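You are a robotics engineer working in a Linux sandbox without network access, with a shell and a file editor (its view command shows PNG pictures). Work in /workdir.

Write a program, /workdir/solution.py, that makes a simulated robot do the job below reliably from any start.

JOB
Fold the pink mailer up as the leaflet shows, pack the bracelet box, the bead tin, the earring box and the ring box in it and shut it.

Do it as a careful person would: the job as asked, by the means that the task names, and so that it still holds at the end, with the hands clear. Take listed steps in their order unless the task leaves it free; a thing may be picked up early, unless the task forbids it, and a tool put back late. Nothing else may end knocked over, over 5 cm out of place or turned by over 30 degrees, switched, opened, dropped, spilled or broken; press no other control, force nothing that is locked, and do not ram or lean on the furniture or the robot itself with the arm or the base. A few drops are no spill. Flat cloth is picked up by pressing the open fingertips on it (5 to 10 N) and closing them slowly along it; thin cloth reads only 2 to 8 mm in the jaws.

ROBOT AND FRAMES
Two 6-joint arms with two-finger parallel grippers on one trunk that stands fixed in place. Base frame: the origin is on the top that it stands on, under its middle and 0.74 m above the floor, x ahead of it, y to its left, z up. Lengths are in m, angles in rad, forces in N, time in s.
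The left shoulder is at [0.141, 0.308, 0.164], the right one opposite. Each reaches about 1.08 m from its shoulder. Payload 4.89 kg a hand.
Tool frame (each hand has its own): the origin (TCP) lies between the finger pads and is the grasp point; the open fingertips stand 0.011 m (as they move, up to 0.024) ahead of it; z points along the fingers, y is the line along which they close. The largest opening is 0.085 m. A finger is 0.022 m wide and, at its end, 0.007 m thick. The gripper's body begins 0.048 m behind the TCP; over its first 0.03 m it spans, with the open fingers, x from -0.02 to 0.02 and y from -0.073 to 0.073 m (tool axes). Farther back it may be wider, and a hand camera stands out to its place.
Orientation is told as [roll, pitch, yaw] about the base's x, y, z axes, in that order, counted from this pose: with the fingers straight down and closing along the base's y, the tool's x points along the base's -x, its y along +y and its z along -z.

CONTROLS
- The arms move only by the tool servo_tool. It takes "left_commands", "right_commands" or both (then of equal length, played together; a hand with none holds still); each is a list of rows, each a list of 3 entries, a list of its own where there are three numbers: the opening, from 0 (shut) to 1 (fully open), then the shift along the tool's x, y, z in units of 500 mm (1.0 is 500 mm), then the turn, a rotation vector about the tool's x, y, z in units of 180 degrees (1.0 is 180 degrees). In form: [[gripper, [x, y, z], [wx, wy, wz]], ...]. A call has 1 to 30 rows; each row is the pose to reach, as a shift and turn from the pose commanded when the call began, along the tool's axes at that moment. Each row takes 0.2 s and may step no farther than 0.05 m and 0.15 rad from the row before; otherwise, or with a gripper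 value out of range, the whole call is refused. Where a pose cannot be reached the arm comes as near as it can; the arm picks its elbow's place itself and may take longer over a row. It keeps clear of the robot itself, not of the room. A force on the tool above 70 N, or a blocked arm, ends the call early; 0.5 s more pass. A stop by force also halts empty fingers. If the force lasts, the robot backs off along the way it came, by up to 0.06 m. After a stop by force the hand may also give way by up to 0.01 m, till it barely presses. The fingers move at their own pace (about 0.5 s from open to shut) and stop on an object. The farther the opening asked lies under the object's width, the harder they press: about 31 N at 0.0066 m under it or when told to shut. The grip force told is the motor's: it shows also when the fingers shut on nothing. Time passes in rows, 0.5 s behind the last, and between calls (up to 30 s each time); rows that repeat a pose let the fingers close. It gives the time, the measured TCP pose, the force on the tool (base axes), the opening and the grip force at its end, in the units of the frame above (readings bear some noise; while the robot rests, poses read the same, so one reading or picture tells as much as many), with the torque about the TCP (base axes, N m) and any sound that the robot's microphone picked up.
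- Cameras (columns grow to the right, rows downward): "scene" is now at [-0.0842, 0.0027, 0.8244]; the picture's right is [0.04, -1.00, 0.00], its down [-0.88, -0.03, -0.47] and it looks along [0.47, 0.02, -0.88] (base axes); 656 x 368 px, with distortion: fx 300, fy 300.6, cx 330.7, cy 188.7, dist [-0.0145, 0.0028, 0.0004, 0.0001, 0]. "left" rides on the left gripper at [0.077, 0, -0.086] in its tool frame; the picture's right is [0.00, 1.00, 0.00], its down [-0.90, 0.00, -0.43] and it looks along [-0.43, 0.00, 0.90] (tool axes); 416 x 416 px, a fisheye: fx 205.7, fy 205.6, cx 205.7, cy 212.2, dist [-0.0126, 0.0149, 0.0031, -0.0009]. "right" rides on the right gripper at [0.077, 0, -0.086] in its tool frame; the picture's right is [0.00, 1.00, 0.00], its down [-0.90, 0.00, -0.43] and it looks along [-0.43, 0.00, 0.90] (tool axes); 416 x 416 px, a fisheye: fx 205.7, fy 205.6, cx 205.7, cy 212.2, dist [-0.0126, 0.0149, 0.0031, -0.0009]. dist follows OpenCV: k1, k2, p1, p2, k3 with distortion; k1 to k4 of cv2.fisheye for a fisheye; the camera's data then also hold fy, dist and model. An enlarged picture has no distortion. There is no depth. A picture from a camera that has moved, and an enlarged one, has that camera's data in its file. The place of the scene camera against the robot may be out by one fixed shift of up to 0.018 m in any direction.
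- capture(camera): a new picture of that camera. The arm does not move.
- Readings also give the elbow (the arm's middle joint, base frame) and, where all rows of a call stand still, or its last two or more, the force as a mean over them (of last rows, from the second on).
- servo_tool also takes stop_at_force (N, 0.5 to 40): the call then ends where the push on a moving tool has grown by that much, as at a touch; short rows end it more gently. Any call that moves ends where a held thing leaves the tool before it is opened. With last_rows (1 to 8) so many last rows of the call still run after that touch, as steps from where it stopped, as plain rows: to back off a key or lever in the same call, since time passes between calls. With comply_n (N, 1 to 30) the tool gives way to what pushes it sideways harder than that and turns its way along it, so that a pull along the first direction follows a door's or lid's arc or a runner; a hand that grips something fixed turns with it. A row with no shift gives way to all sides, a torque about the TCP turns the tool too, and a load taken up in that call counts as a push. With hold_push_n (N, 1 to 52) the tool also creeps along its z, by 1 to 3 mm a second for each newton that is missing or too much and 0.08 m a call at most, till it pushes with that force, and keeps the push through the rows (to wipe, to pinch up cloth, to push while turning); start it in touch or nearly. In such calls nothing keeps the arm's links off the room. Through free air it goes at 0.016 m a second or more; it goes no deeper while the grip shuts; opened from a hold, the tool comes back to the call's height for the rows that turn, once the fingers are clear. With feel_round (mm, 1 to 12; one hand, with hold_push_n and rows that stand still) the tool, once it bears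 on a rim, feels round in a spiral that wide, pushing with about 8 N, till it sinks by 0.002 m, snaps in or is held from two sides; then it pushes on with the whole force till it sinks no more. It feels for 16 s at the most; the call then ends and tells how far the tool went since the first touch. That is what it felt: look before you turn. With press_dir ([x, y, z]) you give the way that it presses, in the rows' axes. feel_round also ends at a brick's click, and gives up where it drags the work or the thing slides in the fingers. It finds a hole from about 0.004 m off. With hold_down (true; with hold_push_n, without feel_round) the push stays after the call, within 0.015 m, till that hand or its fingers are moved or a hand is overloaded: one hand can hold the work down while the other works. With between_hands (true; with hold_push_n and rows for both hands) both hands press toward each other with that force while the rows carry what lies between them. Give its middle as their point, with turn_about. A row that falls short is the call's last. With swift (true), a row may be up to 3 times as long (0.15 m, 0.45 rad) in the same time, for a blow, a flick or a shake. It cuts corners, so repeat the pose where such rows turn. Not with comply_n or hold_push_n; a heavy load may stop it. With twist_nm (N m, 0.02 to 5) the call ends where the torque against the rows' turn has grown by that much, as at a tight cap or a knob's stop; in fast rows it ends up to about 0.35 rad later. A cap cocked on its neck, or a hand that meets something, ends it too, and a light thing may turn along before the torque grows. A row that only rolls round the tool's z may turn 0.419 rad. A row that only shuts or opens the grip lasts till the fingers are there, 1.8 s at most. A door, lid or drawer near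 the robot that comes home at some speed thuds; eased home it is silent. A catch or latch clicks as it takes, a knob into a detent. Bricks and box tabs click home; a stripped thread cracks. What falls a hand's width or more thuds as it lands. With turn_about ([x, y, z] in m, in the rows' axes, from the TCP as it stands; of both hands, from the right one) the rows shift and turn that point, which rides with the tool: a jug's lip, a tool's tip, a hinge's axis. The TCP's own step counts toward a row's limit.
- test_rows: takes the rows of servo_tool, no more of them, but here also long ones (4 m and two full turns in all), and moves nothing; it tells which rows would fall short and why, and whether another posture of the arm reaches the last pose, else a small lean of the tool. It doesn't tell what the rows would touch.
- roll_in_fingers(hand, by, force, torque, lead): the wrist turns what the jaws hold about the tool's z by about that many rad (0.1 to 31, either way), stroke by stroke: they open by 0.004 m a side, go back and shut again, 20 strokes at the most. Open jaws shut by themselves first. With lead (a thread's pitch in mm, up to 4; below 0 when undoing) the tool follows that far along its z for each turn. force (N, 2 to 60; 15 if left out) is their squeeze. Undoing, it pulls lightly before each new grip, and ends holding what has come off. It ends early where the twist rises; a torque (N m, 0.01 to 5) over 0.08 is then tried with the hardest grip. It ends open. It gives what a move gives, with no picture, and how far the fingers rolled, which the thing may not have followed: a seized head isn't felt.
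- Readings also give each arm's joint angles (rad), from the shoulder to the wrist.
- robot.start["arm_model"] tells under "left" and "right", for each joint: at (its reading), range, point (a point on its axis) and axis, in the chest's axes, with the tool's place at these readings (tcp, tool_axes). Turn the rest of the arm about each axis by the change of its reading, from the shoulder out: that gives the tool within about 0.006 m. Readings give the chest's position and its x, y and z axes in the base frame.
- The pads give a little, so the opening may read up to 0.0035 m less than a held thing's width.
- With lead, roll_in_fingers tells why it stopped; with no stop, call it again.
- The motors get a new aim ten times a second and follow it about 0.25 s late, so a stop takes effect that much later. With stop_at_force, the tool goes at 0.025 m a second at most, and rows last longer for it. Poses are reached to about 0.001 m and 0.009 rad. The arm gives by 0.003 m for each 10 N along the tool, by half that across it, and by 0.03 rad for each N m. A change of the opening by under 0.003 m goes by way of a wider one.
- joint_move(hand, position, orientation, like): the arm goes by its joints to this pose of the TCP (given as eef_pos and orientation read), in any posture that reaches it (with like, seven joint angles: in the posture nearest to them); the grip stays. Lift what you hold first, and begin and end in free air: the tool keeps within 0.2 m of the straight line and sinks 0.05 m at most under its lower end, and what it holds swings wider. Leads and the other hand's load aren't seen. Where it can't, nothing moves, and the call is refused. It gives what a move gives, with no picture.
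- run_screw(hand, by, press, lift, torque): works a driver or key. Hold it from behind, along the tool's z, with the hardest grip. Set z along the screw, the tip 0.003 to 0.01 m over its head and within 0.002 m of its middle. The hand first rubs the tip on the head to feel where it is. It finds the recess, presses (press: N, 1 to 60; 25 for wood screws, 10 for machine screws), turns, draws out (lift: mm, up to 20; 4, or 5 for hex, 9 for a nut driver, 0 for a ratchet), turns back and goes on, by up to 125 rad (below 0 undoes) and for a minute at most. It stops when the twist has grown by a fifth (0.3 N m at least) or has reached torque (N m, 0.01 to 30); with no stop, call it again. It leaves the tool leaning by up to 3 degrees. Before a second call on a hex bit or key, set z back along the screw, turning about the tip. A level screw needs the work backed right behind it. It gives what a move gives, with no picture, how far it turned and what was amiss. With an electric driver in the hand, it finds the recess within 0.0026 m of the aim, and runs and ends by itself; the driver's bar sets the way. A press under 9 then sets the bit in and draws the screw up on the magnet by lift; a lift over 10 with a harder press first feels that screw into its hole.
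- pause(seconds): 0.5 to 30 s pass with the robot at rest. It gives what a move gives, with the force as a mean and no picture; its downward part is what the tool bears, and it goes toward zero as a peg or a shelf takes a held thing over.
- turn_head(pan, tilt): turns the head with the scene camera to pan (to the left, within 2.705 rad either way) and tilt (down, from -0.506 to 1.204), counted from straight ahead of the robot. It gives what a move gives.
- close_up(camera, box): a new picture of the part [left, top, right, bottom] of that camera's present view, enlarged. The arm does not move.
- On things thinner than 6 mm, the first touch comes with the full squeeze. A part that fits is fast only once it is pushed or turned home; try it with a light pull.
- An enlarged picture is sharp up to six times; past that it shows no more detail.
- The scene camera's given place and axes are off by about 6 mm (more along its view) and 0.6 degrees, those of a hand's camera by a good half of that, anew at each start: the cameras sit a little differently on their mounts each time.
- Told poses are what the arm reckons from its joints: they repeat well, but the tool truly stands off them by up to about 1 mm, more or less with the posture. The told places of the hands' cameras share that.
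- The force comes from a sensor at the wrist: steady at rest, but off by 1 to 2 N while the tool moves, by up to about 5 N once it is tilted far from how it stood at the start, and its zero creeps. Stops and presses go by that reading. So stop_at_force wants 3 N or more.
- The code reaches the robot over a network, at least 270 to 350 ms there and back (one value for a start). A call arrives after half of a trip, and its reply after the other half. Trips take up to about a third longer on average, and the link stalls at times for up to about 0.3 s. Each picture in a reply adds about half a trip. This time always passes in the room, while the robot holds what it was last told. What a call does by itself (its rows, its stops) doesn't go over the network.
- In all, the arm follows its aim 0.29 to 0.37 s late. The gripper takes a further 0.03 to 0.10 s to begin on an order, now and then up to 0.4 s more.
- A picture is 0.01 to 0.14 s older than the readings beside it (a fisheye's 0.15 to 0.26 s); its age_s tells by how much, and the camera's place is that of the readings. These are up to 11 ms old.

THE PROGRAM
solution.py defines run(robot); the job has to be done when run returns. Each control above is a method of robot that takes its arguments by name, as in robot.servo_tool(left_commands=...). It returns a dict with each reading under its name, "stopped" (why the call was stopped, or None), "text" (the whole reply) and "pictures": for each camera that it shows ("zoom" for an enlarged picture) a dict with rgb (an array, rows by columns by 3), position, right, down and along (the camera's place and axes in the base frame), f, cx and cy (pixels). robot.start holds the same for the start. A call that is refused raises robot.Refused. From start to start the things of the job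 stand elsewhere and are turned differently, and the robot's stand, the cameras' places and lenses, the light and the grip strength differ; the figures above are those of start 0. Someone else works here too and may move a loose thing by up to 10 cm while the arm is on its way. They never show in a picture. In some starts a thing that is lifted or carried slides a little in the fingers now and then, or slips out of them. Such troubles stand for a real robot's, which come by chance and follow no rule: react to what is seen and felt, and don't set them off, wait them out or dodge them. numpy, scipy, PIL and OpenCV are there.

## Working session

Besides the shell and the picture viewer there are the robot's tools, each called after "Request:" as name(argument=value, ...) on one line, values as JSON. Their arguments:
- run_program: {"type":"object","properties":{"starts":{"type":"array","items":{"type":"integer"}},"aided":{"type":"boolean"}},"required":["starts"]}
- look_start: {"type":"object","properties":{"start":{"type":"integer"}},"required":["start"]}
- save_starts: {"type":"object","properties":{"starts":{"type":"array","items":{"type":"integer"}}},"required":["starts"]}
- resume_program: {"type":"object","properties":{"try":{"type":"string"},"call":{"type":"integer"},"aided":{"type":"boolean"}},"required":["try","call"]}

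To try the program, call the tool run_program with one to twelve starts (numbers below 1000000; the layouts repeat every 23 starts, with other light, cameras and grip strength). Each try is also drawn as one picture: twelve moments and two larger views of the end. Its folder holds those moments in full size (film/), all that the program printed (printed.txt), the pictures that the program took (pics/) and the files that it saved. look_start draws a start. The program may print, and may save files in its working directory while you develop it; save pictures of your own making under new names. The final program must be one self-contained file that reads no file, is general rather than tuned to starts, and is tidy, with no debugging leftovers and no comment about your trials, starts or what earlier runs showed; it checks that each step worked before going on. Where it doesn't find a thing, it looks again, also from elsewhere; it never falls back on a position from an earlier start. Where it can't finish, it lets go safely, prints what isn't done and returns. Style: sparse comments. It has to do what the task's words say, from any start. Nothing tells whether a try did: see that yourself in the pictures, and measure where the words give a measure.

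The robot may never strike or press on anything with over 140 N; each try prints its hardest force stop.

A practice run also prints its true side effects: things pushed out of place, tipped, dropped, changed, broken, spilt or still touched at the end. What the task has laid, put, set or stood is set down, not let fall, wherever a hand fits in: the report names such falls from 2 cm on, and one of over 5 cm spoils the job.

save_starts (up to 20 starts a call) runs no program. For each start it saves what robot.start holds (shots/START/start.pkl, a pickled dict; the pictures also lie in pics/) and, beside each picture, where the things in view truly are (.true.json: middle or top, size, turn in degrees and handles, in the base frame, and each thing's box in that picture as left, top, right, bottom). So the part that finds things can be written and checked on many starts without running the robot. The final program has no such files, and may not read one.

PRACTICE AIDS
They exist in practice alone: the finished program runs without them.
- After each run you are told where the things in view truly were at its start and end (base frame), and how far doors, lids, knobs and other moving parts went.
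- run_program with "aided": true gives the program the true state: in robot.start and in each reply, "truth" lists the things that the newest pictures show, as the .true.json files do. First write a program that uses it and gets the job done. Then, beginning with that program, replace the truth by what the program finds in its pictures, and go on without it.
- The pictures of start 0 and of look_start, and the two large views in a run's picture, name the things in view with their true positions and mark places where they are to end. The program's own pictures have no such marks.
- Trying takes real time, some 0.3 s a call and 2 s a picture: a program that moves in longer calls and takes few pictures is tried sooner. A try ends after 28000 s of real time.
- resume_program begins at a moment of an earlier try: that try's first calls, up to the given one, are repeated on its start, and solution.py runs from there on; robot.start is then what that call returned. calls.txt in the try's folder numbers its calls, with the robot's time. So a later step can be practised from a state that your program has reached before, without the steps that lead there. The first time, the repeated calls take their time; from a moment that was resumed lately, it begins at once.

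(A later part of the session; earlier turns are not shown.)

```bash
cd /workdir; cat src/h_job.py
```

```text
# The job.

SETTING_TIME = 9
TRIES = 5


class Job(Eyes):
    def __init__(self, robot):
        super().__init__(robot)
        self.task, self.busy = None, []

    def hold_down(self, hand, hold):
        pose = hold.pose.placed(self.place)
        self.move(hand, [pose.back(7)])
        self.move(hand, [pose.back(-1)], 5)
        self.call('servo_tool', hold_push_n=hold.push, hold_down=True, **{hand + '_commands': 5 * [[pose.opening / 85, [0] * 3, [0] * 3]]})
        self.aim[hand] = self.pose(hand).opened(pose.opening)
        if np.linalg.norm(self.aim[hand].tip - pose.tip) > 7:
            raise Failed('the %s hand finds nothing to hold down' % hand)

    def brace(self, hand, hold):
        wall = min(self.shape['back'], 88)
        self.move(hand, [hold.at(wall, 4).placed(self.place)], 25)
        poses = [hold.at(wall + u * (92 - wall), -1 - 3 * u * u) for u in np.linspace(0, 1, 5)]
        self.move(hand, [p.placed(self.place) for p in poses], 3)

    def grip(self, hand, pose, what, width, step):
        self.move(hand, 3 * [pose], step)
        if not -2.5 < self.pose(hand).opening - width < 3.3:
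            raise Failed('the %s hand missed the %s' % (hand, what))

    def take_wall(self, hand, grip):
        astride = grip.pose.opened(34).shifted(y=-40 * cos(self.shape['front'])).placed(self.place)
        self.move(hand, [astride.back(45), astride], 25)
        self.grip(hand, grip.pose.placed(self.place), 'front wall', CARD + 1.3, 10)

    def take_lid(self, hand, hold):
        lid = lid_angle(self.shape)
        self.move(hand, [hold.at(lid).opened(64).back(6).placed(self.place)], 25)
        self.grip(hand, hold.at(lid).placed(self.place), 'lid', CARD + 1.3, 10)
        self.move(hand, [hold.at(a).placed(self.place) for a in np.linspace(lid, HELD_LID, 6)], 10)

    def let_go(self, hand, hold):
        if isinstance(hold, (Press, Rest)):
            pose = hold.pose.placed(self.place)
            self.move(hand, [pose.back(5), hold.poses[1].placed(self.place)])
        elif isinstance(hold, Brace):
            self.move(hand, [self.aim[hand].back(8), self.aim[hand].back(60)])
        elif isinstance(hold, Clamp):
            self.move(hand, 2 * [self.aim[hand].opened(64)], 25)
            self.move(hand, [self.aim[hand].back(85)], 25)
        else:
            self.move(hand, 2 * [self.aim[hand].opened(30)], 30)
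            self.move(hand, [self.aim[hand].back(70)], 30)

    def feel_table(self, hand):
        """Presses on the flat card under the fingers. Returns how much higher the table is than the arm reckons."""
        touch = touching(*self.aim[hand].tip[:2], 0, self.aim[hand].R, self.aim[hand].opening)
        self.move(hand, 2 * [touch.shifted(z=-1)], 10)
        return self.pose(hand).tip[2] - touch.tip[2] - CARD + 0.2

    def feel_edge(self, hand, touch):
        """How far a flat flap's edge lies from where the pose touch expects it."""
        out = (touch.tip - self.aim[hand].tip) * (1, 1, 0)
        out /= np.linalg.norm(out)
        low = self.feel_table(hand) + 0.3
        for start in (4, 10):
            outside = touch.shifted(*((1.2 + start) * out))
            self.move(hand, [self.aim[hand].at(6), outside.at(6), outside.at(4), outside.at(4)], 20)
            free = self.force(hand)
            self.move(hand, 2 * [outside.at(low)])
            z = low - np.clip(self.pose(hand).tip[2] - low - 0.2, 0, 1.2)
            if z < low - 0.2:
                self.move(hand, 2 * [outside.at(z)])
            if self.pose(hand).tip[2] < low + 0.8:
                break
        for d in np.arange(start - 1, -8, -1):
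            z += 0.25 * (self.force(hand)[2] - free[2] > 1)
            self.move(hand, [touch.shifted(*((1.2 + d) * out)).at(z)])
            force = self.force(hand) - free
            push = force @ out - max(force[2], 0)
            if push > np.interp(d, (1, 3), (1.6, 2.6)):
                return (d + push / 4) * out + z * Z
        raise Failed('felt no edge')

    def follow(self, hand, strokes, repeats=2, clicks=0):
        """Plays the strokes. Returns how many clicks were heard. A crease is set where its stroke ends or is stopped."""
        offset = np.zeros(3)
        for i, stroke in enumerate(strokes):
            if stroke.kind == 'edge':
                offset = self.feel_edge(hand, stroke.poses[0])
            elif stroke.kind == 'table':
                offset = (self.feel_table(hand) + 0.1) * Z
                self.move(hand, [self.aim[hand].shifted(z=7), stroke.poses[0].shifted(z=6)], 20)
            with contextlib.suppress(Stopped if stroke.kind == 'set' else ()):
                clicks += self.move(hand, [p.shifted(*offset) for p in stroke.poses], stroke.step).count('click')
            if stroke.kind == 'set':
                self.call('pause', seconds=SETTING_TIME)
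            elif stroke.kind == 'locked' and clicks < 2 and repeats:
                self.move(hand, [self.aim[hand].at(45)], 15)
                return self.follow(hand, strokes[i - 3:], repeats - 1, clicks)
        return clicks

    def perform(self, task, hand, way, hold):
        helper, self.task = OTHER[hand], task
        held, above = (p.placed(self.place) for p in hold.poses)
        first = way.poses[0].placed(self.place)
        self.reach(helper, above, [held])
        if not self.travel(hand, first, self.obstacles()):
            self.reach(hand, first)
            if not self.travel(helper, above, self.obstacles()):
                raise Failed('no free way for both arms')
        if not self.confirm(HANDS):
            raise Moved('the mailer has moved')
        self.busy = HANDS
        if isinstance(hold, (Press, Rest)):
            self.hold_down(helper, hold)
        elif isinstance(hold, Brace):
            self.brace(helper, hold)
        elif isinstance(hold, Clamp):
            self.take_lid(helper, hold)
        else:
            self.take_wall(helper, hold)
        if self.follow(hand, way.placed(self.place).strokes) and task.crease not in CREASES:
            self.shape.update(task.after)
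        self.let_go(helper, hold)
        self.busy = []

    def carry(self, hand, grip, path):
        """Slides the mailer along the path by its front wall."""
        along = [grip.pose.placed(place) for place in path]
        self.reach(hand, along[0].opened(34).back(70), along, path)
        if not self.confirm([hand]):
            raise Moved('the mailer has moved')
        self.busy = [hand]
        self.take_wall(hand, grip)
        self.move(hand, [p.shifted(z=3) for p in [self.aim[hand]] + along[1:]] + along[-1:], 30, 6)
        self.place = path[-1]
        self.let_go(hand, grip)
        self.busy = []
        self.locate()

    def shove(self, hand, way, goal):
        """Pushes the flat mailer sideways."""
        self.reach(hand, way.poses[0].placed(self.place), way.placed(self.place).poses)
        if not self.confirm([hand]):
            raise Moved('the mailer has moved')
        self.busy = [hand]
        self.follow(hand, way.placed(self.place).strokes)
        self.place, self.busy = goal, []
        self.locate()

    def set_down(self, hand, thing, pose, spare):
        """Lowers the held thing till it bears and lets it go. False if that is too far above the pose."""
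        self.move(hand, [pose.at(LIFTED), pose.at(85)], 25)
        for force in (4, 10):
            self.move(hand, [pose.shifted(z=-3)], 5, stop_at_force=force)
            if self.aim[hand].tip[2] < pose.tip[2] + spare:
                self.move(hand, 3 * [self.aim[hand].opened(thing.size[0] + 8)], 20)
                self.load = None
                self.move(hand, [self.aim[hand].back(16), self.aim[hand].back(30).at(LIFTED)], 25)
                return True
        self.move(hand, [pose.at(LIFTED)], 25)
        return False

    def pack(self, thing, hand, pick, pitch):
        put, seen = thing.put(pitch), thing.at
        self.reach(hand, pick.at(LIFTED), [pick, put.placed(self.place), put.placed(self.place).at(LIFTED)])
        if not self.spot(thing, self.view(hand), seen[None]):
            raise Failed('the %s is no longer to be seen' % thing.name)
        if np.abs(thing.at - seen)[:2].max() > 15 or not thing.round and abs(wrap(thing.at[2] - seen[2], thing.symmetry)) > 20:
            raise Failed('the %s has moved' % thing.name)
        pick = max(thing.picks(pitch), key=lambda p: np.sum(p.R * pick.R))
        self.busy = [hand]
        self.move(hand, [pick.at(70), pick.shifted(z=thing.size[2])])
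        self.move(hand, [pick], 10, stop_at_force=8)
        thing.at = None
        self.planner.update()
        if self.aim[hand].tip[2] > pick.tip[2] + 4:
            raise Failed('the fingers do not get round the ' + thing.name)
        pick = pick.opened(put.opening)
        self.grip(hand, pick, thing.name, thing.size[0] - 1.5, 20)
        self.load = hand, thing, pick
        self.move(hand, [pick.at(LIFTED)], 25)
        self.busy = []
        self.reach(hand, put.placed(self.place).at(LIFTED))
        if self.pose(hand).opening < thing.size[0] - 5:
            self.load = None
            raise Failed('the %s slipped from the fingers' % thing.name)
        if not self.confirm([hand]):
            raise Moved('the mailer has moved')
        thing.packed = self.set_down(hand, thing, put.placed(self.place), 58 - thing.spot[2] - thing.size[2])
        if not thing.packed:
            raise Failed('the %s does not go in' % thing.name)

    def leave_in_box(self, thing):
        """A thing that has slipped into the box stays where no fingers fit round it. The others go beside and on it."""
        x, y, _ = to_local([*thing.at[:2], 0], self.place)
        if x * thing.spot[0] < 0 and not any(other.packed for other in self.things):
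            for other in self.things:
                other.spot[0], other.tilt = -other.spot[0], -other.tilt
        thing.spot[:2], thing.at, thing.packed = (x, y), None, True
        self.planner.update()

    def back_off(self):
        """Frees the hands from whatever they were at. A held thing goes back where it came from."""
        if self.load:
            hand, thing, pick = self.load
            self.reach(hand, pick.at(LIFTED))
            self.set_down(hand, thing, pick, 60)
        for hand in self.busy:
            self.aim[hand] = self.pose(hand)
            if self.reply[hand + '_grasp_force'] > 5 and self.aim[hand].opening > 0.5:
                self.move(hand, 2 * [self.aim[hand].opened(min(self.aim[hand].opening + 20, 85))], 20)
            self.move(hand, [self.aim[hand].back(np.clip(100 - self.aim[hand].tip[2], 20, 80))], 15)
        self.busy = []

    def make_room(self, steps):
        """Moves the mailer. Where no shove gives room, the front wall is raised half way to serve as a handle."""
        self.planner.handicap.clear()
        if self.shape.get('front', 0) < 45:
            handle = front_task(self.shape, HANDLE_OVER)
            whole, half = (self.planner.shove(task, self.shape, self.place) for task in (steps[0][0], handle))
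            direct = whole[0] > min(0, half[0] - 6)
            if shove := (whole if direct else half)[1]:
                self.shove(*shove)
            if direct:
                return
            self.attempt(*self.choose([handle]))
            self.locate(handle)
            self.task = None
        if self.shape.get('front', 0) >= 45:
            for leg in self.planner.new_place(open_steps(self.shape, self.things), self.shape, self.place) or ():
                self.carry(*leg)

    def choose(self, step):
        """The first task of the step that has room where the mailer lies, else the one with most: (room, task, choice)."""
        options = []
        for task in step:
            room, choice = self.planner.rate(task, self.shape, self.place[None])
            options.append((room[0], task, choice[0]))
            if room[0] >= 2:
                break
        return max(options, key=lambda option: option[0])

    def attempt(self, room, task, choice):
        if room < -15:
            raise Failed('no room for the ' + task.name)
        self.planner.tried(task, choice)
        if isinstance(task, Packing):
            self.pack(task.thing, *choice)
        else:
            self.perform(task, *choice)

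    def advance(self, steps):
        """Has one go at the next task."""
        self.find_things()
        room, task, choice = self.choose(steps[0])
        if isinstance(task, Packing) and self.in_box(task.thing.at) and room < -8:
            return self.leave_in_box(task.thing)
        for enough in (2, -3):
            if room < enough:
                self.make_room(steps)
                steps = open_steps(self.shape, self.things)
                room, task, choice = self.choose(steps[0])
        self.attempt(room, task, choice)

    def begin(self):
        self.call('turn_head', pan=0, tilt=1.2)
        self.play({hand: in_steps([self.aim[hand], self.aim[hand].at(380)], 40) for hand in HANDS})
        self.survey([{}])
        self.calibrate()

    def persist(self, action, *arguments):
        for left in (2, 1, 0):
            try:
                return action(*arguments)
            except (Failed, self.robot.Refused) as trouble:
                if not left:
                    raise
                print('Once more:', trouble)

    def work(self):
        self.persist(self.begin)
        tries = collections.Counter()
        while steps := open_steps(self.shape, self.things):
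            name, self.task = ', '.join(task.name for task in steps[0]), None
            tries[name] += 1
            if tries[name] > TRIES:
                raise Failed('the %s would not go' % name)
            try:
                self.advance(steps)
            except (Failed, self.robot.Refused) as trouble:
                print('Trying again:', trouble)
                self.persist(self.back_off)
                if isinstance(trouble, Moved):
                    self.task = None
                    self.persist(self.survey, [self.shape])
            self.persist(self.locate, self.task)


def run(robot):
    job = Job(robot)
    try:
        job.work()
        print('The mailer is folded, packed and shut.')
    except (Failed, robot.Refused) as trouble:
        print('Stopped: %s. Not done: %s.' % (trouble, ', '.join(t.name for step in open_steps(job.shape, job.things) for t in step)))
    with contextlib.suppress(Failed, robot.Refused):
        job.back_off()
        job.park_both()
```

```bash
cd /workdir; cat src/e_plan.py; cat src/c_motion.py
```

```text
# Where the mailer has to lie for a piece of work, and how it gets there.

FIXED_BALLS = np.vstack([POST_BALLS[:18], *PEDESTAL.values(), grid((25, 60, 95), (408, -408), (12, 44))])
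FIXED_RADII = np.concatenate([POST_RADII[:3] + 9, POST_RADII[3:18] + 3, PEDESTAL_RADII, PEDESTAL_RADII, 12 * [80]])
PARKS = {hand: [Pose((radius, 0, 360), tool(160)).placed((*ARM_BASE[:2], turn)).mirrored(1, s) for turn, radius in (
    (0, 330), (0, 480), (25, 500), (-35, 330), (-25, 480), (-70, 280), (-110, 280), (-138, 300), (-138, 400),
    (60, 330), (135, 330), (160, 360))]
    for hand, s in zip(HANDS, (-1, 1))}
ASIDE, REGRIP, LIFTED = 5, 400, 115
BERTHS = RADII + np.where(np.arange(len(RADII)) < LINKS, 10, 3)


def spread(points, places):
    return (rz(places[:, 2])[:, None] @ points[..., None])[..., 0] + (places * (1, 1, 0))[:, None]


def rim(shapes):
    points = np.vstack([dense(outline, 30) for shape in shapes for outline in outlines(shape).values()])
    outward = np.argsort(-np.hypot(points[:, 0], points[:, 1]))
    return points[outward[np.unique(np.round(points[outward] / 22 + (0, 0, 0.35)), axis=0, return_index=True)[1]]]


def thinned(poses):
    kept = poses[:1]
    for pose in poses[1:-1]:
        if max(np.linalg.norm(pose.tip - kept[-1].tip), np.abs(pose.R - kept[-1].R).max() * 350) > 30:
            kept.append(pose)
    return kept + poses[1:][-1:]


def past_shoulders(points):
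    """For each row of points, the room that they leave to the shoulders as these turn."""
    out = np.hypot(points[..., 0] - ARM_BASE[0], np.abs(points[..., 1]) + ARM_BASE[1])
    return np.hypot(np.maximum(out - 158, 0), points[..., 2] - ARM_BASE[2]).min(-1) - 72


class Planner:
    def __init__(self, clutter, footprints, table, things):
        """clutter: points on what stands on the table. footprints: the places and half sizes of what flat card would push along.
        table: its sides, as rows of (nx, ny, offset) with n inward."""
        self.clutter, self.footprints, self.table, self.things = clutter, footprints, table, things
        self.handicap = collections.Counter()
        self.update()

    def update(self):
        self.points = np.vstack([self.clutter] + [thing.points() for thing in self.things if thing.at is not None])
        self.cloud = Cloud(self.points)

    def inside_table(self, points):
        return (points[..., :2] @ self.table[:, :2].T - self.table[:, 2]).min((-1, -2))

    def card_room(self, shapes, places, sliding=False, play=0):
        points = rim(shapes)
        points = points[sliding | (points[:, 2] > 8) | (np.abs(points[:, :2]).max(1) < 60)]
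        berth = 8 + sin(play) * np.hypot(points[:, 0], points[:, 1])
        room = self.inside_table(spread(np.array(rectangle(-70, 70, -56, 56)) @ np.eye(3)[:2], places))
        raised = points[:, 2] > 8
        for part in np.array_split(np.arange(len(places)), len(places) // 400 + 1):
            part = part[room[part] > -20]
            P = spread(points, places[part])
            room[part] = np.minimum(room[part], self.cloud.room(P, berth))
            for place, half in self.footprints if sliding else ():
                depth = (half - np.abs(to_local(P[:, ~raised], place)[..., :2])).min(-1)
                room[part] = np.minimum(room[part], np.where(depth > 0, -depth / 2 - berth[~raised], np.inf).min(1))
            if raised.any():
                gap = gaps(P[:, raised], np.zeros(raised.sum()), FIXED_BALLS, FIXED_RADII)
                room[part] = np.minimum(room[part], np.maximum(3 * gap, gap - 6))
        return room

    def arm_room(self, hand, poses, places, card):
        """For each place, the arm's least room at these poses, its joint angles and its balls."""
        R = rz(places[:, 2])[:, None] @ np.array([p.R for p in poses])
        q = inverse(hand, spread(np.array([p.tcp for p in poses]), places).reshape(-1, 3), R.reshape(-1, 3, 3))
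        B = balls(hand, q, np.tile([p.opening for p in poses], len(places)))
        room = np.fmin(own_room(hand, q, B), self.cloud.room(B[:, INBOARD:], BERTHS[INBOARD:]))
        q, B = q.reshape(len(places), -1, 6), B.reshape(len(places), len(poses), -1, 3)
        room = room.reshape(len(places), -1).min(1)
        ok = room > -20
        local = (B[ok, :, :LINKS] - (places[ok] * (1, 1, 0))[:, None, None]) @ rz(places[ok, 2])[:, None]
        room[ok] = np.minimum(room[ok], card.room(local, RADII[:LINKS]).min(1) - 6)
        return room, q, B

    def rate_packing(self, thing, shape, places):
        """For each place, the best room for fetching and putting, and the (hand, pick, pitch) that gives it."""
        card = Cloud(rim([shape]))
        others = Cloud(np.vstack([t.points() for t in self.things if t is not thing and t.at is not None]
                                   + [self.clutter[self.clutter[:, 2] > thing.at[3] + thing.grip - 2]]))
        limit = np.minimum(self.card_room([shape], places), 25)
        best, choice = np.full(len(places), -20.), [None] * len(places)
        for hand, pitch in ((hand, pitch) for pitch in (8, 0, 20, 32) for hand in HANDS):
            put = thing.put(pitch)
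            room = np.minimum(limit, self.arm_room(hand, [put, put.at(LIFTED)], places, card)[0]) - self.handicap[thing.name, hand, pitch]
            for pick in thing.picks(pitch):
                q = joints(hand, [pick, pick.at(LIFTED)])
                B = balls(hand, q, pick.opening)
                fetch = min(own_room(hand, q, B).min(), others.room(B[0, OUTBOARD:], RADII[OUTBOARD:]) + 12,
                            self.cloud.room(B[:, INBOARD:LINKS], BERTHS[INBOARD:LINKS]).min())
                i = np.flatnonzero(np.minimum(room, fetch) > best + 2)
                local = (B - (places[i] * (1, 1, 0))[:, None, None]) @ rz(places[i, 2])[:, None]
                both = np.minimum(np.minimum(room[i], fetch), card.room(local).min(1) - 8)
                for k in np.flatnonzero(both > best[i] + 2):
                    best[i[k]], choice[i[k]] = both[k], (hand, pick, pitch)
        return best, choice

    def rate(self, task, shape, places, hands=HANDS):
        """For each place, the best room for the task and the (hand, way, hold) that gives it."""
        if isinstance(task, Packing):
            return self.rate_packing(task.thing, shape, places)
        shapes = [shape] + [{**shape, **s} for s in task.shapes]
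        card = functools.cache(lambda *during: Cloud(rim(shapes[slice(*during)])))
        limit = np.minimum(self.card_room(shapes, places), 25)
        best, choice = np.full(len(places), -20.), [None] * len(places)
        for hand in hands:
            todo = np.flatnonzero(limit > best)
            if not len(todo):
                break
            holding = [self.arm_room(OTHER[hand], hold.poses, places[todo], card(0, None)) for hold in task.holds]
            cap = np.minimum(limit[todo], np.max([h[0] for h in holding], 0))
            for w, way in enumerate(task.ways):
                room, B = cap.copy(), []
                if way.strokes[1].kind == 'edge':
                    room = np.minimum(room, self.inside_table(spread(way.poses[0].tip[None], places[todo])) + 30)
                i = np.flatnonzero(room > best[todo] + 2)
                roll = np.zeros((len(i), 0))
                ends = [Stroke(0, [way.poses[k]], None, way.strokes[k].during) for k in (0, -1)]
                for stroke in ends + sorted(way.strokes, key=lambda s: len(s.poses)):
                    if len(i):
                        found = self.arm_room(hand, thinned(stroke.poses), places[todo[i]], card(*stroke.during))
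                        room[i] = np.minimum(room[i], found[0])
                        roll = np.column_stack([roll, found[1][..., 5]])
                        keep = (room[i] > best[todo[i]] + 2) & (np.ptp(roll, axis=1) < 200)
                        i, roll, B = i[keep], roll[keep], [b[keep] for b in B + [found[2]]]
                for h, (hold, (held, _, H)) in enumerate(zip(task.holds, holding)) if len(i) else ():
                    both = np.minimum(room[i], held[i])
                    for n, part in enumerate(B):
                        k = np.flatnonzero(both > best[todo[i]] + 2)
                        both[k] = np.minimum(both[k], room_between(part[k], H[i[k], :2 if n < 2 else 1]).min(1))
                    both -= self.handicap[task.name, hand, 'way', w] + self.handicap[task.name, hand, 'hold', h]
                    for k in np.flatnonzero(both > best[todo[i]] + 2):
                        best[todo[i[k]]], choice[todo[i[k]]] = both[k], (hand, way, hold)
        return best, choice

    def tried(self, task, choice):
        """A second try at the task is to be made in another way, if one has about as much room."""
        if isinstance(task, Packing):
            self.handicap[task.name, choice[0], choice[2]] += 8
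        else:
            self.handicap[task.name, choice[0], 'way', task.ways.index(choice[1])] += 5
            self.handicap[task.name, choice[0], 'hold', task.holds.index(choice[2])] += 5

    def carries(self, shape, place):
        """Places that the mailer can be slid to: the places, their costs, and a function that gives the legs of the way."""
        size = np.array([29, 29, 45])
        index = grid(*map(np.arange, size))
        places = place + (index - size // 2) * (20, 20, 10)
        home = len(places) // 2
        room = np.full(len(places), -999.)
        near = (np.hypot(*(places - place)[:, :2].T) < 285) & (np.hypot(places[:, 0], places[:, 1]) > 100) & (places[:, 0] > -20)
        room[near] = self.card_room([shape], places[near], True, 1.7)
        room[home] = max(room[home], -20)
        free = np.flatnonzero(room >= np.minimum(3, room[home] - 4 + 3 * np.abs(index - size // 2).max(1)))
        places, room, start, n = places[free], room[free], np.searchsorted(free, home), len(free)
        a, b = cKDTree(index[free]).query_pairs(1.01, np.inf, output_type='ndarray').T
        length = np.linalg.norm((places[a] - places[b]) * (1, 1, 2), axis=1)
        holders, card, edges = [(hand, grip) for hand in HANDS for grip in GRIPS], Cloud(rim([shape])), []
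        for k, (hand, grip) in enumerate(holders, 1):
            pose = grip.pose.opened(34)
            arm, q, _ = self.arm_room(hand, [pose], places, card)
            tight = np.minimum(arm, np.maximum(room, 0) + 3)
            ok = (np.minimum(arm[a], arm[b]) >= 1) & (np.abs(q[a, 0, 5] - q[b, 0, 5]) < 90)
            weight = length * (1 + 2 * np.clip(1 - np.minimum(tight[a], tight[b]) / 20, 0, 1))
            edges.append((weight[ok], a[ok] + k * n, b[ok] + k * n))
            ends = np.flatnonzero(arm >= 1)
            ends = ends[self.arm_room(hand, [pose.back(70)], places[ends], card)[0] >= 1]
            edges.append((np.full(len(ends), REGRIP / 2), ends, ends + k * n))
        weight, a, b = map(np.concatenate, zip(*edges))
        cost, before = sparse.csgraph.dijkstra(sparse.coo_matrix((weight, (a, b)), 2 * [n * (len(holders) + 1)]), False, start, True)

        def legs(i):
            nodes = [i]
            while nodes[0] != start:
                nodes.insert(0, before[nodes[0]])
            return [(*holders[k - 1], places[np.array(list(run)) % n]) for k, run in itertools.groupby(nodes, lambda j: j // n) if k]

        cost[start] = np.inf
        return places, cost[:n], legs

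    def new_place(self, steps, shape, place):
        """The legs of a carry to a near place that suits the first task and as many of the next ones as it can.
        None if no place is better than the present one."""
        first = steps[0][0]
        places, cost, legs = self.carries(shape, place)
        order = np.argsort(cost)[:np.isfinite(cost).sum()]
        good, room = order[:0], np.full(len(places), 25.)
        for part in np.array_split(order, len(order) // 400 + 1):
            room[part] = self.rate(first, shape, places[part])[0]
            good = np.append(good, part[room[part] > -18])
            if (room[good] > 8).sum() > 150 or (room[good] > 6).any() and cost[part[-1]] > cost[order[0]] + 600:
                break
        if not len(good):
            return None
        good = good[room[good] > min(room[good].max() - 6, -4)]
        count, left, later = np.zeros(len(places)), good, dict(shape)
        for step in steps:
            suits = np.array([self.rate(task, later, places[left])[0] > 5 for task in step])
            count[left] += suits.sum(0)
            left = left[suits.all(0)]
            if not len(left):
                break
            for task in step:
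                later.update(task.after)
        shoulders = np.clip(past_shoulders(spread(rim([shape, {**shape, **first.after}]), places[good])), -15, 0)
        best = good[np.argmax(25 * np.minimum(room[good], 14) + 90 * count[good] - 0.5 * cost[good] + 10 * shoulders)]
        *way, (hand, grip, path) = legs(best)
        if room[best] < 12:
            near = places[best] + grid(*3 * [(0, -1, 1, -2, 2)]) * (6, 6, 2.5)
            holding = self.arm_room(hand, [grip.pose.opened(34)], near, Cloud(rim([shape])))[0]
            sliding = np.minimum(holding, self.card_room([shape], near, True))
            rooms = np.where(sliding >= min(1, sliding[0]), np.minimum(self.rate(first, shape, near)[0], 14), -99)
            path[-1], room[best] = near[np.argmax(rooms)], rooms.max()
        return way + [(hand, grip, path)] if room[best] > self.rate(first, shape, place[None])[0][0] + 2 or room[best] > 2 else None

    def shove(self, task, shape, place):
        """The most room that a sideways push of the flat mailer gives the task, and the (hand, way, goal) of it if one is needed."""
        steps = np.arange(-81, 82, 3)
        places = np.array([(*to_base((-by, 0, 0), place)[:2], place[2]) for by in steps])
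        lying, home = self.card_room([{}], places, True), len(steps) // 2
        room = np.minimum(self.rate(task, shape, places)[0], np.where(lying > min(0, lying[home] - 3), 25, -20))
        card = Cloud(rim([{}]))
        for i in np.argsort(0.02 * np.abs(steps) - np.minimum(room, 12)):
            if room[i] < room[home] + 4:
                break
            ways = [shove_way(camera, lean, abs(steps[i])).mirrored(np.sign(steps[i])) for camera in (90, -90) for lean in (20, 35)]
            rooms = {(hand, way): self.arm_room(hand, way.poses, place[None], card)[0][0] for hand in HANDS for way in ways}
            if max(rooms.values()) > -5:
                return room[i], (*max(rooms, key=rooms.get), places[i])
        return room[home], None


# Moving the arms.

def strict(room):
    """The robot refuses to come too near itself, so a lack of that room weighs more."""
    return np.minimum(room, 5 * room)


def own_room(hand, q, B):
    """For each row, the room to spare against the joints' ends, the arm itself, the post and the table.
    The wrist keeps away from the base's axis, where the arm could change its posture."""
    outer, radii = B[:, OUTBOARD - 5:], RADII[OUTBOARD - 5:]
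    out = 425 * sin(q[:, 1]) + 392 * sin(q[:, 1] + q[:, 2]) + 100 * cos(q[:, 1] + q[:, 2] - q[:, 3])
    room = np.min([
        10 * np.minimum(q - JOINT_MIN, JOINT_MAX - q).min(1), strict(out - 105),
        strict(gaps(outer, radii, B[:, :INBOARD], RADII[:INBOARD]) - 32),
        strict(gaps(outer, radii, PEDESTAL[hand], PEDESTAL_RADII) - 28),
        strict(gaps(outer, radii, PEDESTAL[OTHER[hand]], PEDESTAL_RADII) - 34),
        strict(POST_SKIN.room(B) - 16),
        (np.minimum(B[..., :2] - WORKSPACE[0], WORKSPACE[1] - B[..., :2]) - RADII[:, None]).min((1, 2)),
        (B[:, :GRIPPER, 2] - RADII[:GRIPPER]).min(1) - 40], 0)
    return np.nan_to_num(room, nan=-999)


def room_between(A, B):
    """Arm against arm; two grippers may come closer than the links."""
    inner, outer = np.s_[..., :GRIPPER, :], np.s_[..., GRIPPER:, :]
    return np.minimum.reduce([strict(gaps(A[inner], RADII[:GRIPPER], B, RADII) - 35),
                              strict(gaps(A[outer], RADII[GRIPPER:], B[inner], RADII[:GRIPPER]) - 35),
                              gaps(A[outer], RADII[GRIPPER:], B[outer], RADII[GRIPPER:]) - 4])


def joint_line(a, b):
    return np.linspace(a, b, int(np.ceil(np.abs((b - a) * (2, 2, 2, 1, 1, 0.7)).max() / 4)) + 2)


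class Arms:
    def __init__(self, robot):
        self.robot, self.reply = robot, robot.start
        self.aim = {hand: self.pose(hand) for hand in HANDS}
        self.load, self.random = None, np.random.default_rng(0)

    def call(self, control, **arguments):
        reply = getattr(self.robot, control)(**arguments)
        if 'left_eef_pos' in reply:
            self.reply = reply
        return reply

    def pose(self, hand):
        R = Rotation.from_euler('xyz', self.reply[hand + '_orientation']).as_matrix() @ DOWN
        opening = np.clip(1000 * self.reply[hand + '_grip_width'], 0, 85)
        return Pose(1000 * np.array(self.reply[hand + '_eef_pos']) + tip_ahead(opening) * R[:, 2], R, opening)

    def force(self, hand):
        return np.array(self.reply[hand + '_wrist_force'])

    def balls(self, hand):
        return balls(hand, joints(hand, [self.aim[hand]]), self.aim[hand].opening)

    def measured_aim(self, hand):
        now, opening = self.pose(hand), self.aim[hand].opening
        return Pose(now.tcp + tip_ahead(opening) * now.R[:, 2], now.R, opening)

    def settle(self, hand):
        """Rows count from the commanded pose, which a push leaves unknown. In free air it is the measured one."""
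        now, aim = self.measured_aim(hand), self.aim[hand]
        if np.linalg.norm(now.tip - aim.tip) > 1.5 or np.linalg.norm(rotvec(now.R.T @ aim.R)) > 0.017:
            self.aim[hand] = now

    def play(self, paths, **options):
        """Plays rows of poses for one hand or both. Returns what the microphone and the stops told."""
        count = max(map(len, paths.values()))
        paths = {hand: path + path[-1:] * (count - len(path)) for hand, path in paths.items()}
        text, done = '', 0
        while done < count:
            rows, first = {hand: [] for hand in paths}, done
            for i in range(first, min(count, first + 30)):
                turns = {hand: rotvec(self.aim[hand].R.T @ path[i].R) for hand, path in paths.items()}
                if max(map(np.linalg.norm, turns.values())) > 2.4:
                    break
                for hand, path in paths.items():
                    shift = self.aim[hand].R.T @ (path[i].tcp - self.aim[hand].tcp) / 500
                    grip = float(np.clip(path[i].opening / 85, 0, 1))
                    rows[hand].append([grip, shift.tolist(), (turns[hand] / np.pi).tolist()])
                done = i + 1
            reply = self.call('servo_tool', **{hand + '_commands': r for hand, r in rows.items()}, **options)
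            text += reply['text']
            for hand, path in paths.items():
                self.aim[hand] = path[done - 1]
            if reply['stopped'] or 'out of reach' in reply['text']:
                meant = dict(self.aim)
                self.aim.update({hand: self.measured_aim(hand) for hand in (HANDS if reply['stopped'] else paths)})
                if 'left the tool' in reply['text']:
                    first += int(reply['stopped'].split()[3]) - 1
                    rest = {hand: paths[hand][first:] if hand in paths else [meant[hand]] for hand in HANDS}
                    return text + self.play({hand: in_steps([self.aim[hand]] + rest[hand], 48, 8.5) for hand in HANDS}, **options)
                if not reply['stopped']:
                    raise OutOfReach('a pose is out of reach')
                if 'stop_at_force' not in options:
                    raise Stopped('a move was ' + reply['stopped'])
                break
        return text

    def move(self, hand, poses, step=40, turn=8, **options):
        return self.play({hand: in_steps([self.aim[hand]] + list(poses), step, turn)}, **options)

    def route(self, hand, goal, obstacles, margin):
        """Joint angles of a free way to the goal, or None."""
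        def plain_room(B, q):
            """Each ball's room to the obstacles and the table, and in the last column the whole arm's to the robot."""
            return np.column_stack([np.minimum(obstacles.room(B[..., None, :], RADII[:, None]), B[..., 2] - RADII) - berth,
                                    np.minimum(own_room(hand, q, B), room_between(B, other) - 6) - margin])

        def room(q):
            """What the ends lack in room is forgiven only near them."""
            B = balls(hand, q, opening)
            away = np.linalg.norm(B[:, None] - ends, axis=-1)
            away = np.concatenate([away, away.max(-1, keepdims=True)], -1)
            return (plain_room(B, q) + np.maximum(lack - 0.15 * np.maximum(away - 25, 0), 0).max(1)).min(1)

        def free(a, b):
            return room(joint_line(a, b)).min() > 0

        def length(*q):
            return sum(np.linalg.norm((b - a) * (1, 1, 1, 0.6, 0.6, 0.35)) for a, b in zip(q, q[1:]))

        start, other = self.aim[hand], self.balls(OTHER[hand])
        opening = max(start.opening, goal.opening)
        berth = np.where(np.arange(len(RADII)) < len(SHOULDER), 2, 30 if self.load and self.load[0] == hand else 16)
        a, b = joints(hand, [start, goal])
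        ends = balls(hand, np.array([a, b]), opening)
        lack = 4 - plain_room(ends, np.array([a, b]))
        if lack[1, :-1].max() > 45 or lack[1, -1] > 26 + margin:
            return None
        if free(a, b):
            return [a, b]
        above = [joints(hand, [p.at(max(z, p.tip[2])) for z in (150, 220, 300)] + [p.back(70), p.back(160)])
                 for p in (start, goal)]
        middle = np.vstack(above + [(a + b) / 2])
        middle = middle[np.isfinite(middle).all(1)]
        for spread in (0, 12, 25, 40):
            picks = middle[self.random.integers(len(middle), size=60)]
            vias = picks + spread * self.random.normal(size=picks.shape) if spread else middle
            vias = vias[room(vias) > 0]
            firsts, lasts = [v for v in vias if free(a, v)], [v for v in vias if free(v, b)]
            ways = sorted(([a, u, v, b] for u in firsts for v in lasts), key=lambda way: length(*way))
            for way in ways[:60]:
                if free(way[1], way[2]):
                    return way
        return None

    def rows_along(self, hand, way, opening):
        q = np.vstack([np.linspace(a, b, int(np.abs(b - a).max() * 2) + 2) for a, b in zip(way, way[1:])])
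        poses = forward(hand, q, np.linspace(self.aim[hand].opening, opening, len(q)))
        rows = [self.aim[hand]]
        for before, pose in zip(poses, poses[1:]):
            if np.linalg.norm(pose.tcp - rows[-1].tcp) > 48 or np.linalg.norm(rotvec(rows[-1].R.T @ pose.R)) > 0.147:
                rows.append(before)
        return rows[1:] + poses[-1:]

    def travel(self, hand, goal, obstacles):
        """False if there is no free way. Where the robot refuses one, the next keeps wider of it."""
        for margin in (0, 15, 30):
            self.settle(hand)
            way = self.route(hand, goal, obstacles, margin)
            if way is None:
                break
            with contextlib.suppress(OutOfReach):
                self.play({hand: self.rows_along(hand, way, goal.opening)})
                return True
        return False
```

```bash
cd /workdir; cat src/g_eyes.py; cat src/b_mailer.py; ls; ls runs 2>/dev/null | tail -30
```

```text
# Getting about among the things on the table, and looking at them.

CAMERA, SIGHT = np.array([77, 0, -86]), np.array([-0.17, 0, 0.985])


class Rover(Arms):
    def __init__(self, robot):
        super().__init__(robot)
        self.shape, self.place, self.planner, self.things = {}, None, None, goods()

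    def obstacles(self):
        """What stands on the table, and the mailer with some play in its lid."""
        if self.planner is None:
            return Cloud(level(grid(np.arange(330, 760, 20), np.arange(-820, 820, 20)), 280))
        back = self.shape.get('back', 0)
        card = [surface({**self.shape, 'back': back + play}) for play in ((-8, 0, 8) if back else (0,))]
        return Cloud(np.vstack([self.planner.points, to_base(np.vstack(card), self.place)]), 9)

    def park(self, hand, needed, places=()):
        """Goes to a pose that is clear of the other arm's needed balls and of the mailer at these places."""
        card = Cloud(spread(rim([self.shape]), np.array([self.place, *places])).reshape(-1, 3))

        def room(pose):
            B = balls(hand, joints(hand, [pose]), pose.opening)
            return min(card.room(B)[0], room_between(needed, B).min(), 30)

        if room(self.aim[hand]) > 12:
            return True
        goals = [goal.opened(self.aim[hand].opening) for goal in PARKS[hand]]
        rooms, obstacles = np.array([room(goal) for goal in goals]), self.obstacles()
        way = np.abs(joints(hand, goals) - joints(hand, [self.aim[hand]]))[:, :3].sum(1)
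        return any(self.travel(hand, goals[i], obstacles) for i in np.argsort(0.1 * way - rooms) if rooms[i] >= np.clip(rooms.max(), 2, 8))

    def park_both(self, at=0):
        for hand in 2 * HANDS:
            home = PARKS[hand][at]
            if np.linalg.norm(self.aim[hand].tip - home.tip) > 5:
                self.travel(hand, home.opened(self.aim[hand].opening), self.obstacles())

    def reach(self, hand, goal, work=(), places=()):
        """Goes to the goal. The other arm makes way for that and for the poses of the work."""
        poses = [goal, *work]
        needed = balls(hand, joints(hand, poses), np.array([p.opening for p in poses]))
        if self.park(OTHER[hand], needed, places) and self.travel(hand, goal, self.obstacles()):
            return
        self.park_both()
        if not (self.park(OTHER[hand], needed, places) and self.travel(hand, goal, self.obstacles())):
            raise Failed('no free way for the %s arm' % hand)


class Eyes(Rover):
    def __init__(self, robot):
        super().__init__(robot)
        self.cameras = {hand: Camera(hand, 3 * [4] + 3 * [0.5]) for hand in HANDS}
        self.cameras['scene'] = Camera('scene', 3 * [14] + 3 * [0.8])
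        self.scene, self.views, self.table, self.tray, self.leaflet = None, [], None, None, None

    def view(self, camera, around=None):
        """A new picture. Around points, it is an enlarged one of the scene camera."""
        if around is None:
            picture = self.call('capture', camera=camera)['pictures'][camera]
        else:
            pixels = self.scene.project(around)
            low = np.clip(pixels.min(0) - 14, 0, self.scene.size - 60)
            high = np.clip(pixels.max(0) + 14, low + 60, self.scene.size)
            picture = self.call('close_up', camera=camera, box=[int(v) for v in (*low, *high)])['pictures']['zoom']
        for hand in HANDS:
            self.settle(hand)
        clutter = np.zeros((0, 3)) if self.planner is None else self.planner.points
        return View(self.cameras[camera], picture, *self.screens(), clutter)

    def screens(self):
        """Balls and their radii round what may hide the mailer: the robot, and the things that it holds or has packed."""
        things = [to_base(thing.spot + (0, y, 12), self.place) for thing in self.things if thing.packed for y in (-15, 15)]
        things += [self.aim[self.load[0]].tip] if self.load else []
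        groups = [(POST_BALLS[:29], POST_RADII[:29]), (np.reshape(things, (-1, 3)), len(things) * [38])]
        for hand in HANDS:
            B = self.balls(hand)[0]
            linkage = [B[FINGERS - 4:FINGERS].mean(0), *(B[FINGERS - 2:FINGERS] + B[FINGERS + 2::3]) / 2]
            groups += [(B, RADII), (linkage, (30, 20, 20)), (PEDESTAL[hand], PEDESTAL_RADII)]
        return [np.concatenate(part) for part in zip(*groups)]

    def card(self, *shapes):
        return to_base(rim(shapes or [self.shape]), self.place)

    def sees(self, hand):
        """Whether the mailer is near enough in front of this hand's camera."""
        pose = self.aim[hand]
        to_card = (self.card() - pose.tcp) @ pose.R - CAMERA
        away = np.linalg.norm(to_card, axis=1)
        return np.mean((to_card @ SIGHT > 0.7 * away) & (away < 480)) > 0.15

    def look_from(self, hand, target, distance):
        """Moves the hand's camera to a view of the target that is unlike its present one."""
        opening, now = self.aim[hand].opening, self.aim[hand]
        leans = [(0, 0)] + [(lean, toward) for lean in (18, 36) for toward in range(0, 360, 60)]
        axes = [tool(camera, *lean) for camera in range(0, 360, 30) for lean in leans]
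        poses = [Pose(target - R @ (distance * SIGHT + CAMERA - tip_ahead(opening) * Z), R, opening) for R in axes]
        q = joints(hand, poses)
        B = balls(hand, q, opening)
        room = np.minimum(own_room(hand, q, B), self.obstacles().room(B[:, INBOARD:], RADII[INBOARD:]) - 45)
        cost = np.abs((q - joints(hand, [now])) * (1, 1, 1, 0.5, 0.5, 0.3)).sum(1) + [400 * (1 + R[2, 2]) for R in axes]
        if np.linalg.norm(now.tip - target) < distance:
            cost += [500 * (R[:, 0] @ now.R[:, 0] > 0.1) for R in axes]
        for i in np.argsort(np.where(room > 10, cost, np.inf))[:min(3, np.sum(room > 10))]:
            if self.park(OTHER[hand], B[i:i + 1]) and self.travel(hand, poses[i], self.obstacles()):
                return [self.view(hand)]
        return []

    def map_table(self):
        """Finds in the scene picture what stands on the table."""
        self.table = find_table(self.scene)
        mailer = mailer_model([*self.place, *[self.shape.get(name, 0) for name in CREASES]])
        self.tray = find_tray(self.scene, self.table, self.tray)
        self.leaflet = find_leaflet(self.scene, self.table, mailer, self.leaflet)
        if self.tray is None or self.leaflet is None:
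            raise Failed('cannot find the tray and the leaflet')
        clutter = [to_base(TRAY_POINTS, self.tray), to_base(BOARD, self.leaflet), find_heaps(self.scene, self.table)]
        self.planner = Planner(np.vstack(clutter), [(self.tray, TRAY_HALF), (self.leaflet, LEAFLET_HALF)], self.table, self.things)

    def survey(self, shapes):
        """Clears the scene camera's view and searches the whole table."""
        self.park_both(ASIDE)
        self.scene = self.view('scene')
        yaws = np.arange(0, 360, 8) if self.place is None else self.place[2] + np.arange(-64, 65, 8)
        places = places_in(FLOOR[0, 0], FLOOR[-1, -1], 15, yaws)
        places = places[inside(places, find_table(self.scene)) > 20]
        fit = max((search_mailer(self.scene, shape, places) for shape in shapes), key=lambda fit: fit.merit)
        if fit.met.sum() < 300:
            raise Failed('cannot find the mailer')
        self.place, self.shape = fit.place, fit.shape
        self.map_table()
        self.views = [self.view('scene', self.card(*shapes))]

    def calibrate(self):
        """Finds how the cameras sit on their mounts, from several views of the flat blank."""
        middle = to_base((0, 45, 0), self.place)
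        for hand in HANDS:
            self.views += self.look_from(hand, middle, 310) + self.look_from(hand, middle, 310)
        cameras, blank = list(self.cameras.values()), rigid(mailer_model(np.zeros(3 + len(CREASES))))
        fit = Fit(self.views, 'mailer', blank, [*self.place, 0.5] + 18 * [0], [30, 30, 5, 0] + [d for c in cameras for d in c.doubt], 25,
                  lambda x, view: x[4:].reshape(3, 6)[cameras.index(view.camera)])
        if not fit.agrees:
            raise Failed('the views of the blank disagree')
        for camera, mount in zip(cameras, fit.x[4:].reshape(3, 6)):
            camera.mount = mount
        self.place = fit.x[:3]
        self.map_table()

    def locate(self, task=None):
        """Finds the mailer's place and folds anew, and with that whether the task has worked. Looks on till that is clear."""
        worked = {name: a for name, a in (task.after if task else {}).items() if name in CREASES and not locked(self.shape, side_of(name))}
        shapes = [{**self.shape, **{name: u * a + (1 - u) * self.shape.get(name, 0) for name, a in worked.items()}}
                  for u in ((1, 0.5, 0) if worked else (1,))]
        self.views = [self.view('scene', self.card(*shapes))] + [self.view(hand) for hand in HANDS if self.sees(hand)]
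        for next_look in ('scene', *HANDS, None):
            fits = [fit_mailer(self.views, self.place, shape, 14, worked) for shape in shapes]
            fit = max(fits, key=lambda other: other.merit + 10 * (other is fits[0]))
            if fit.agrees:
                self.place, self.shape = fit.place, fit.shape
                rivals = [other for other in fits if task and task.done(other.shape) != task.done(fit.shape) and other.merit > fit.merit - 25]
                if next_look is None or fit.doubt[:3] @ (1, 1, 2) < 3.5 and not rivals:
                    return
            if next_look in HANDS:
                self.views += self.look_from(next_look, to_base((0, 30, 50), self.place), 290)
            elif fit.agrees:
                self.park_both(ASIDE)
                self.views.append(self.view('scene', self.card(*shapes)))
            elif next_look:
                self.survey(shapes)
        raise Failed('cannot make out the mailer')

    def confirm(self, hands):
        """Looks again from where the hands are; in doubt the scene camera decides. False if the mailer is not as it was."""
        self.views = self.views[-4:] + [self.view(hand) for hand in hands if self.sees(hand)]
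        fit = fit_mailer(self.views, self.place, self.shape, 5)
        if fit.agrees:
            self.place, self.shape = fit.place, fit.shape
            return True
        fit = fit_mailer([self.view('scene', self.card())], self.place, self.shape, 5)
        return fit.agrees and np.abs(fit.place - self.place).max() < 3

    def in_box(self, at):
        return self.shape.get('front', 0) > 45 and np.all(np.abs(to_local([*at[:2], 0], self.place)[:2]) < (80, 56))

    def ground(self, at):
        """The height of what a thing lies on there."""
        if self.in_box(at):
            x = to_local([*at[:2], 0], self.place)[0]
            return max([CARD] + [t.spot[2] + t.size[2] for t in self.things if t.packed and abs(t.spot[0] - x) < 45])
        return 6 * np.all(np.abs(to_local([*at[:2], 0], self.tray)[:2]) < TRAY_HALF)

    def spot(self, thing, view, near):
        """Searches the view for the thing, round the points near. The leaflet's drawings are left out."""
        places = grid(*map(np.arange, near.min(0)[:2] - 130, near.max(0)[:2] + 130, (5, 5)))
        drawn = view.at(view.discs(to_base(BOARD, self.leaflet), np.full(len(BOARD), 8)), view.project(level(places, 20)))
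        thing.at = find_thing(view, thing, places[(cKDTree(near[:, :2]).query(places)[0] < 130) & ~drawn], self.ground)
        self.planner.update()
        return thing.at is not None

    def find_things(self):
        """Looks for what is missing: on the tray and then as far as the mailer, with the scene camera and the hands' ones."""
        tray = to_base(TRAY_POINTS * 1.15, self.tray)
        between = np.vstack([line((*self.tray[:2], 0), (*self.place[:2], 0), 20), tray, self.card()])

        def views():
            on_tray = sorted((to_base((0, y, 0), self.tray) for y in (0, 110, -110)), key=lambda target: -abs(target[1]))
            hands = sorted(HANDS, reverse=self.tray[1] < 0)
            for near, lookers, targets in ((tray, hands[:1], on_tray), (between, hands, [between[10], to_base((0, 0, 40), self.place)] + on_tray)):
                self.park_both(ASIDE)
                yield self.view('scene', near), near
                for hand, target in itertools.product(lookers, targets):
                    yield from ((view, near) for view in self.look_from(hand, target, 280))

        missing = [thing for thing in self.things if thing.at is None and not thing.packed]
        for view, near in views() if missing else ():
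            missing = [thing for thing in missing if not self.spot(thing, view, near)]
            if not missing:
                return
        if missing:
            raise Failed('cannot find the ' + missing[0].name)


# The mailer, in its own frame: x to its right, y toward the lid.

CARD = 1.7


def rectangle(x0, x1, y0, y1):
    return [(x0, y0), (x1, y0), (x1, y1), (x0, y1)]


def level(outline, z):
    return np.column_stack([outline, np.full(len(outline), z)])


def dense(outline, spacing=5):
    outline = np.array(outline, float)
    return np.vstack([line(a, b, spacing)[:-1] for a, b in zip(outline, np.roll(outline, -1, 0))])


def cut_blank():
    """name: (parent, outline, a point of the crease, its direction), parents first."""
    ear = [(83.5, 57.4), (131, 57.6), (135, 62), (135, 100), (110, 114), (83.5, 116.5)]
    wing = [(78, 120), (88, 122), (97, 127), (108, 136), (120, 149), (131, 167), (131, 204.5), (78, 223)]
    tuck = [(-73, 227.6), (73, 227.6), (73, 268), (68, 279), (57, 284.6), (-57, 284.6), (-68, 279), (-73, 268)]
    notch = [(10.5 * cos(a), 10.5 * sin(a) - 117.7) for a in range(0, 181, 30)]
    front = [(-83.5, -56), (83.5, -56), (83.5, -117.7)] + notch + [(-83.5, -117.7)]
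    panels = {'base': (None, rectangle(-85.8, 85.8, -56, 56), (0, 0), X),
              'front': ('base', front, (0, -56), -X),
              'back': ('base', rectangle(-83.5, 83.5, 56, 118), (0, 56), X),
              'lid': ('back', rectangle(-78, 78, 118, 227.6), (0, 118), X),
              'tuck': ('lid', tuck, (0, 227.6), X)}
    for s in (1, -1):
        for name, parent, outline, x in (
                ('front ear', 'front', [(x, -y) for x, y in ear], 83.5), ('back ear', 'back', ear, 83.5),
                ('wing', 'lid', wing, 78), ('outer', 'base', rectangle(85.8, 147.8, -56.6, 56.6), 85.8),
                ('top', ('outer', s), rectangle(147.8, 152.8, -54.5, 54.5), 147.8),
                ('inner', ('top', s), [(152.8, -54.5), (213.7, -52), (213.7, 52), (152.8, 54.5)], 152.8)):
            panels[name, s] = (parent, [(s * x, y) for x, y in outline], (s * x, 0), -s * Y)
    return panels


PANELS = cut_blank()


def panel_frames(angles):
    frames = {None: (np.eye(3), Z * 0.9)}
    for name, (parent, _, point, axis) in PANELS.items():
        R, t = frames[parent]
        turn = cv2.Rodrigues(np.radians(angles.get(name, 0)) * axis)[0]
        point = np.append(point, 0)
        frames[name] = (R @ turn, t + R @ (point - turn @ point))
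    return frames


def outlines(angles):
    frames = panel_frames(angles)
    return {name: np.array(PANELS[name][1]) @ frames[name][0][:, :2].T + frames[name][1] for name in PANELS}


def filled(outline, spacing=14):
    outline = np.array(outline, np.float32)
    inner = grid(*map(np.arange, outline.min(0), outline.max(0), (spacing, spacing)))
    return np.vstack([dense(outline, spacing)] + [p for p in inner if cv2.pointPolygonTest(outline, tuple(map(float, p)), True) > 4])


PANEL_POINTS = {name: filled(panel[1]) for name, panel in PANELS.items()}


def surface(angles):
    frames = panel_frames(angles)
    return np.vstack([points @ frames[name][0][:, :2].T + frames[name][1] for name, points in PANEL_POINTS.items()])
bak
dev
log.txt
m1.log
m1.png
m2.log
m2.png
mock
mocks2.log
pics
runs
shots
solution.py
src
start0
states.json
states.pkl
045_start150
045_start152
045_start153
045_start158
045_start160
046_start150
047_start161
047_start167
047_start169
047_start170
047_start172
047_start174
047_start177
047_start178
047_start179
047_start180
047_start181
047_start182
048_start185
048_start186
048_start187
048_start188
048_start189
048_start191
048_start192
048_start194
048_start196
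048_start198
048_start199
048_start206
```

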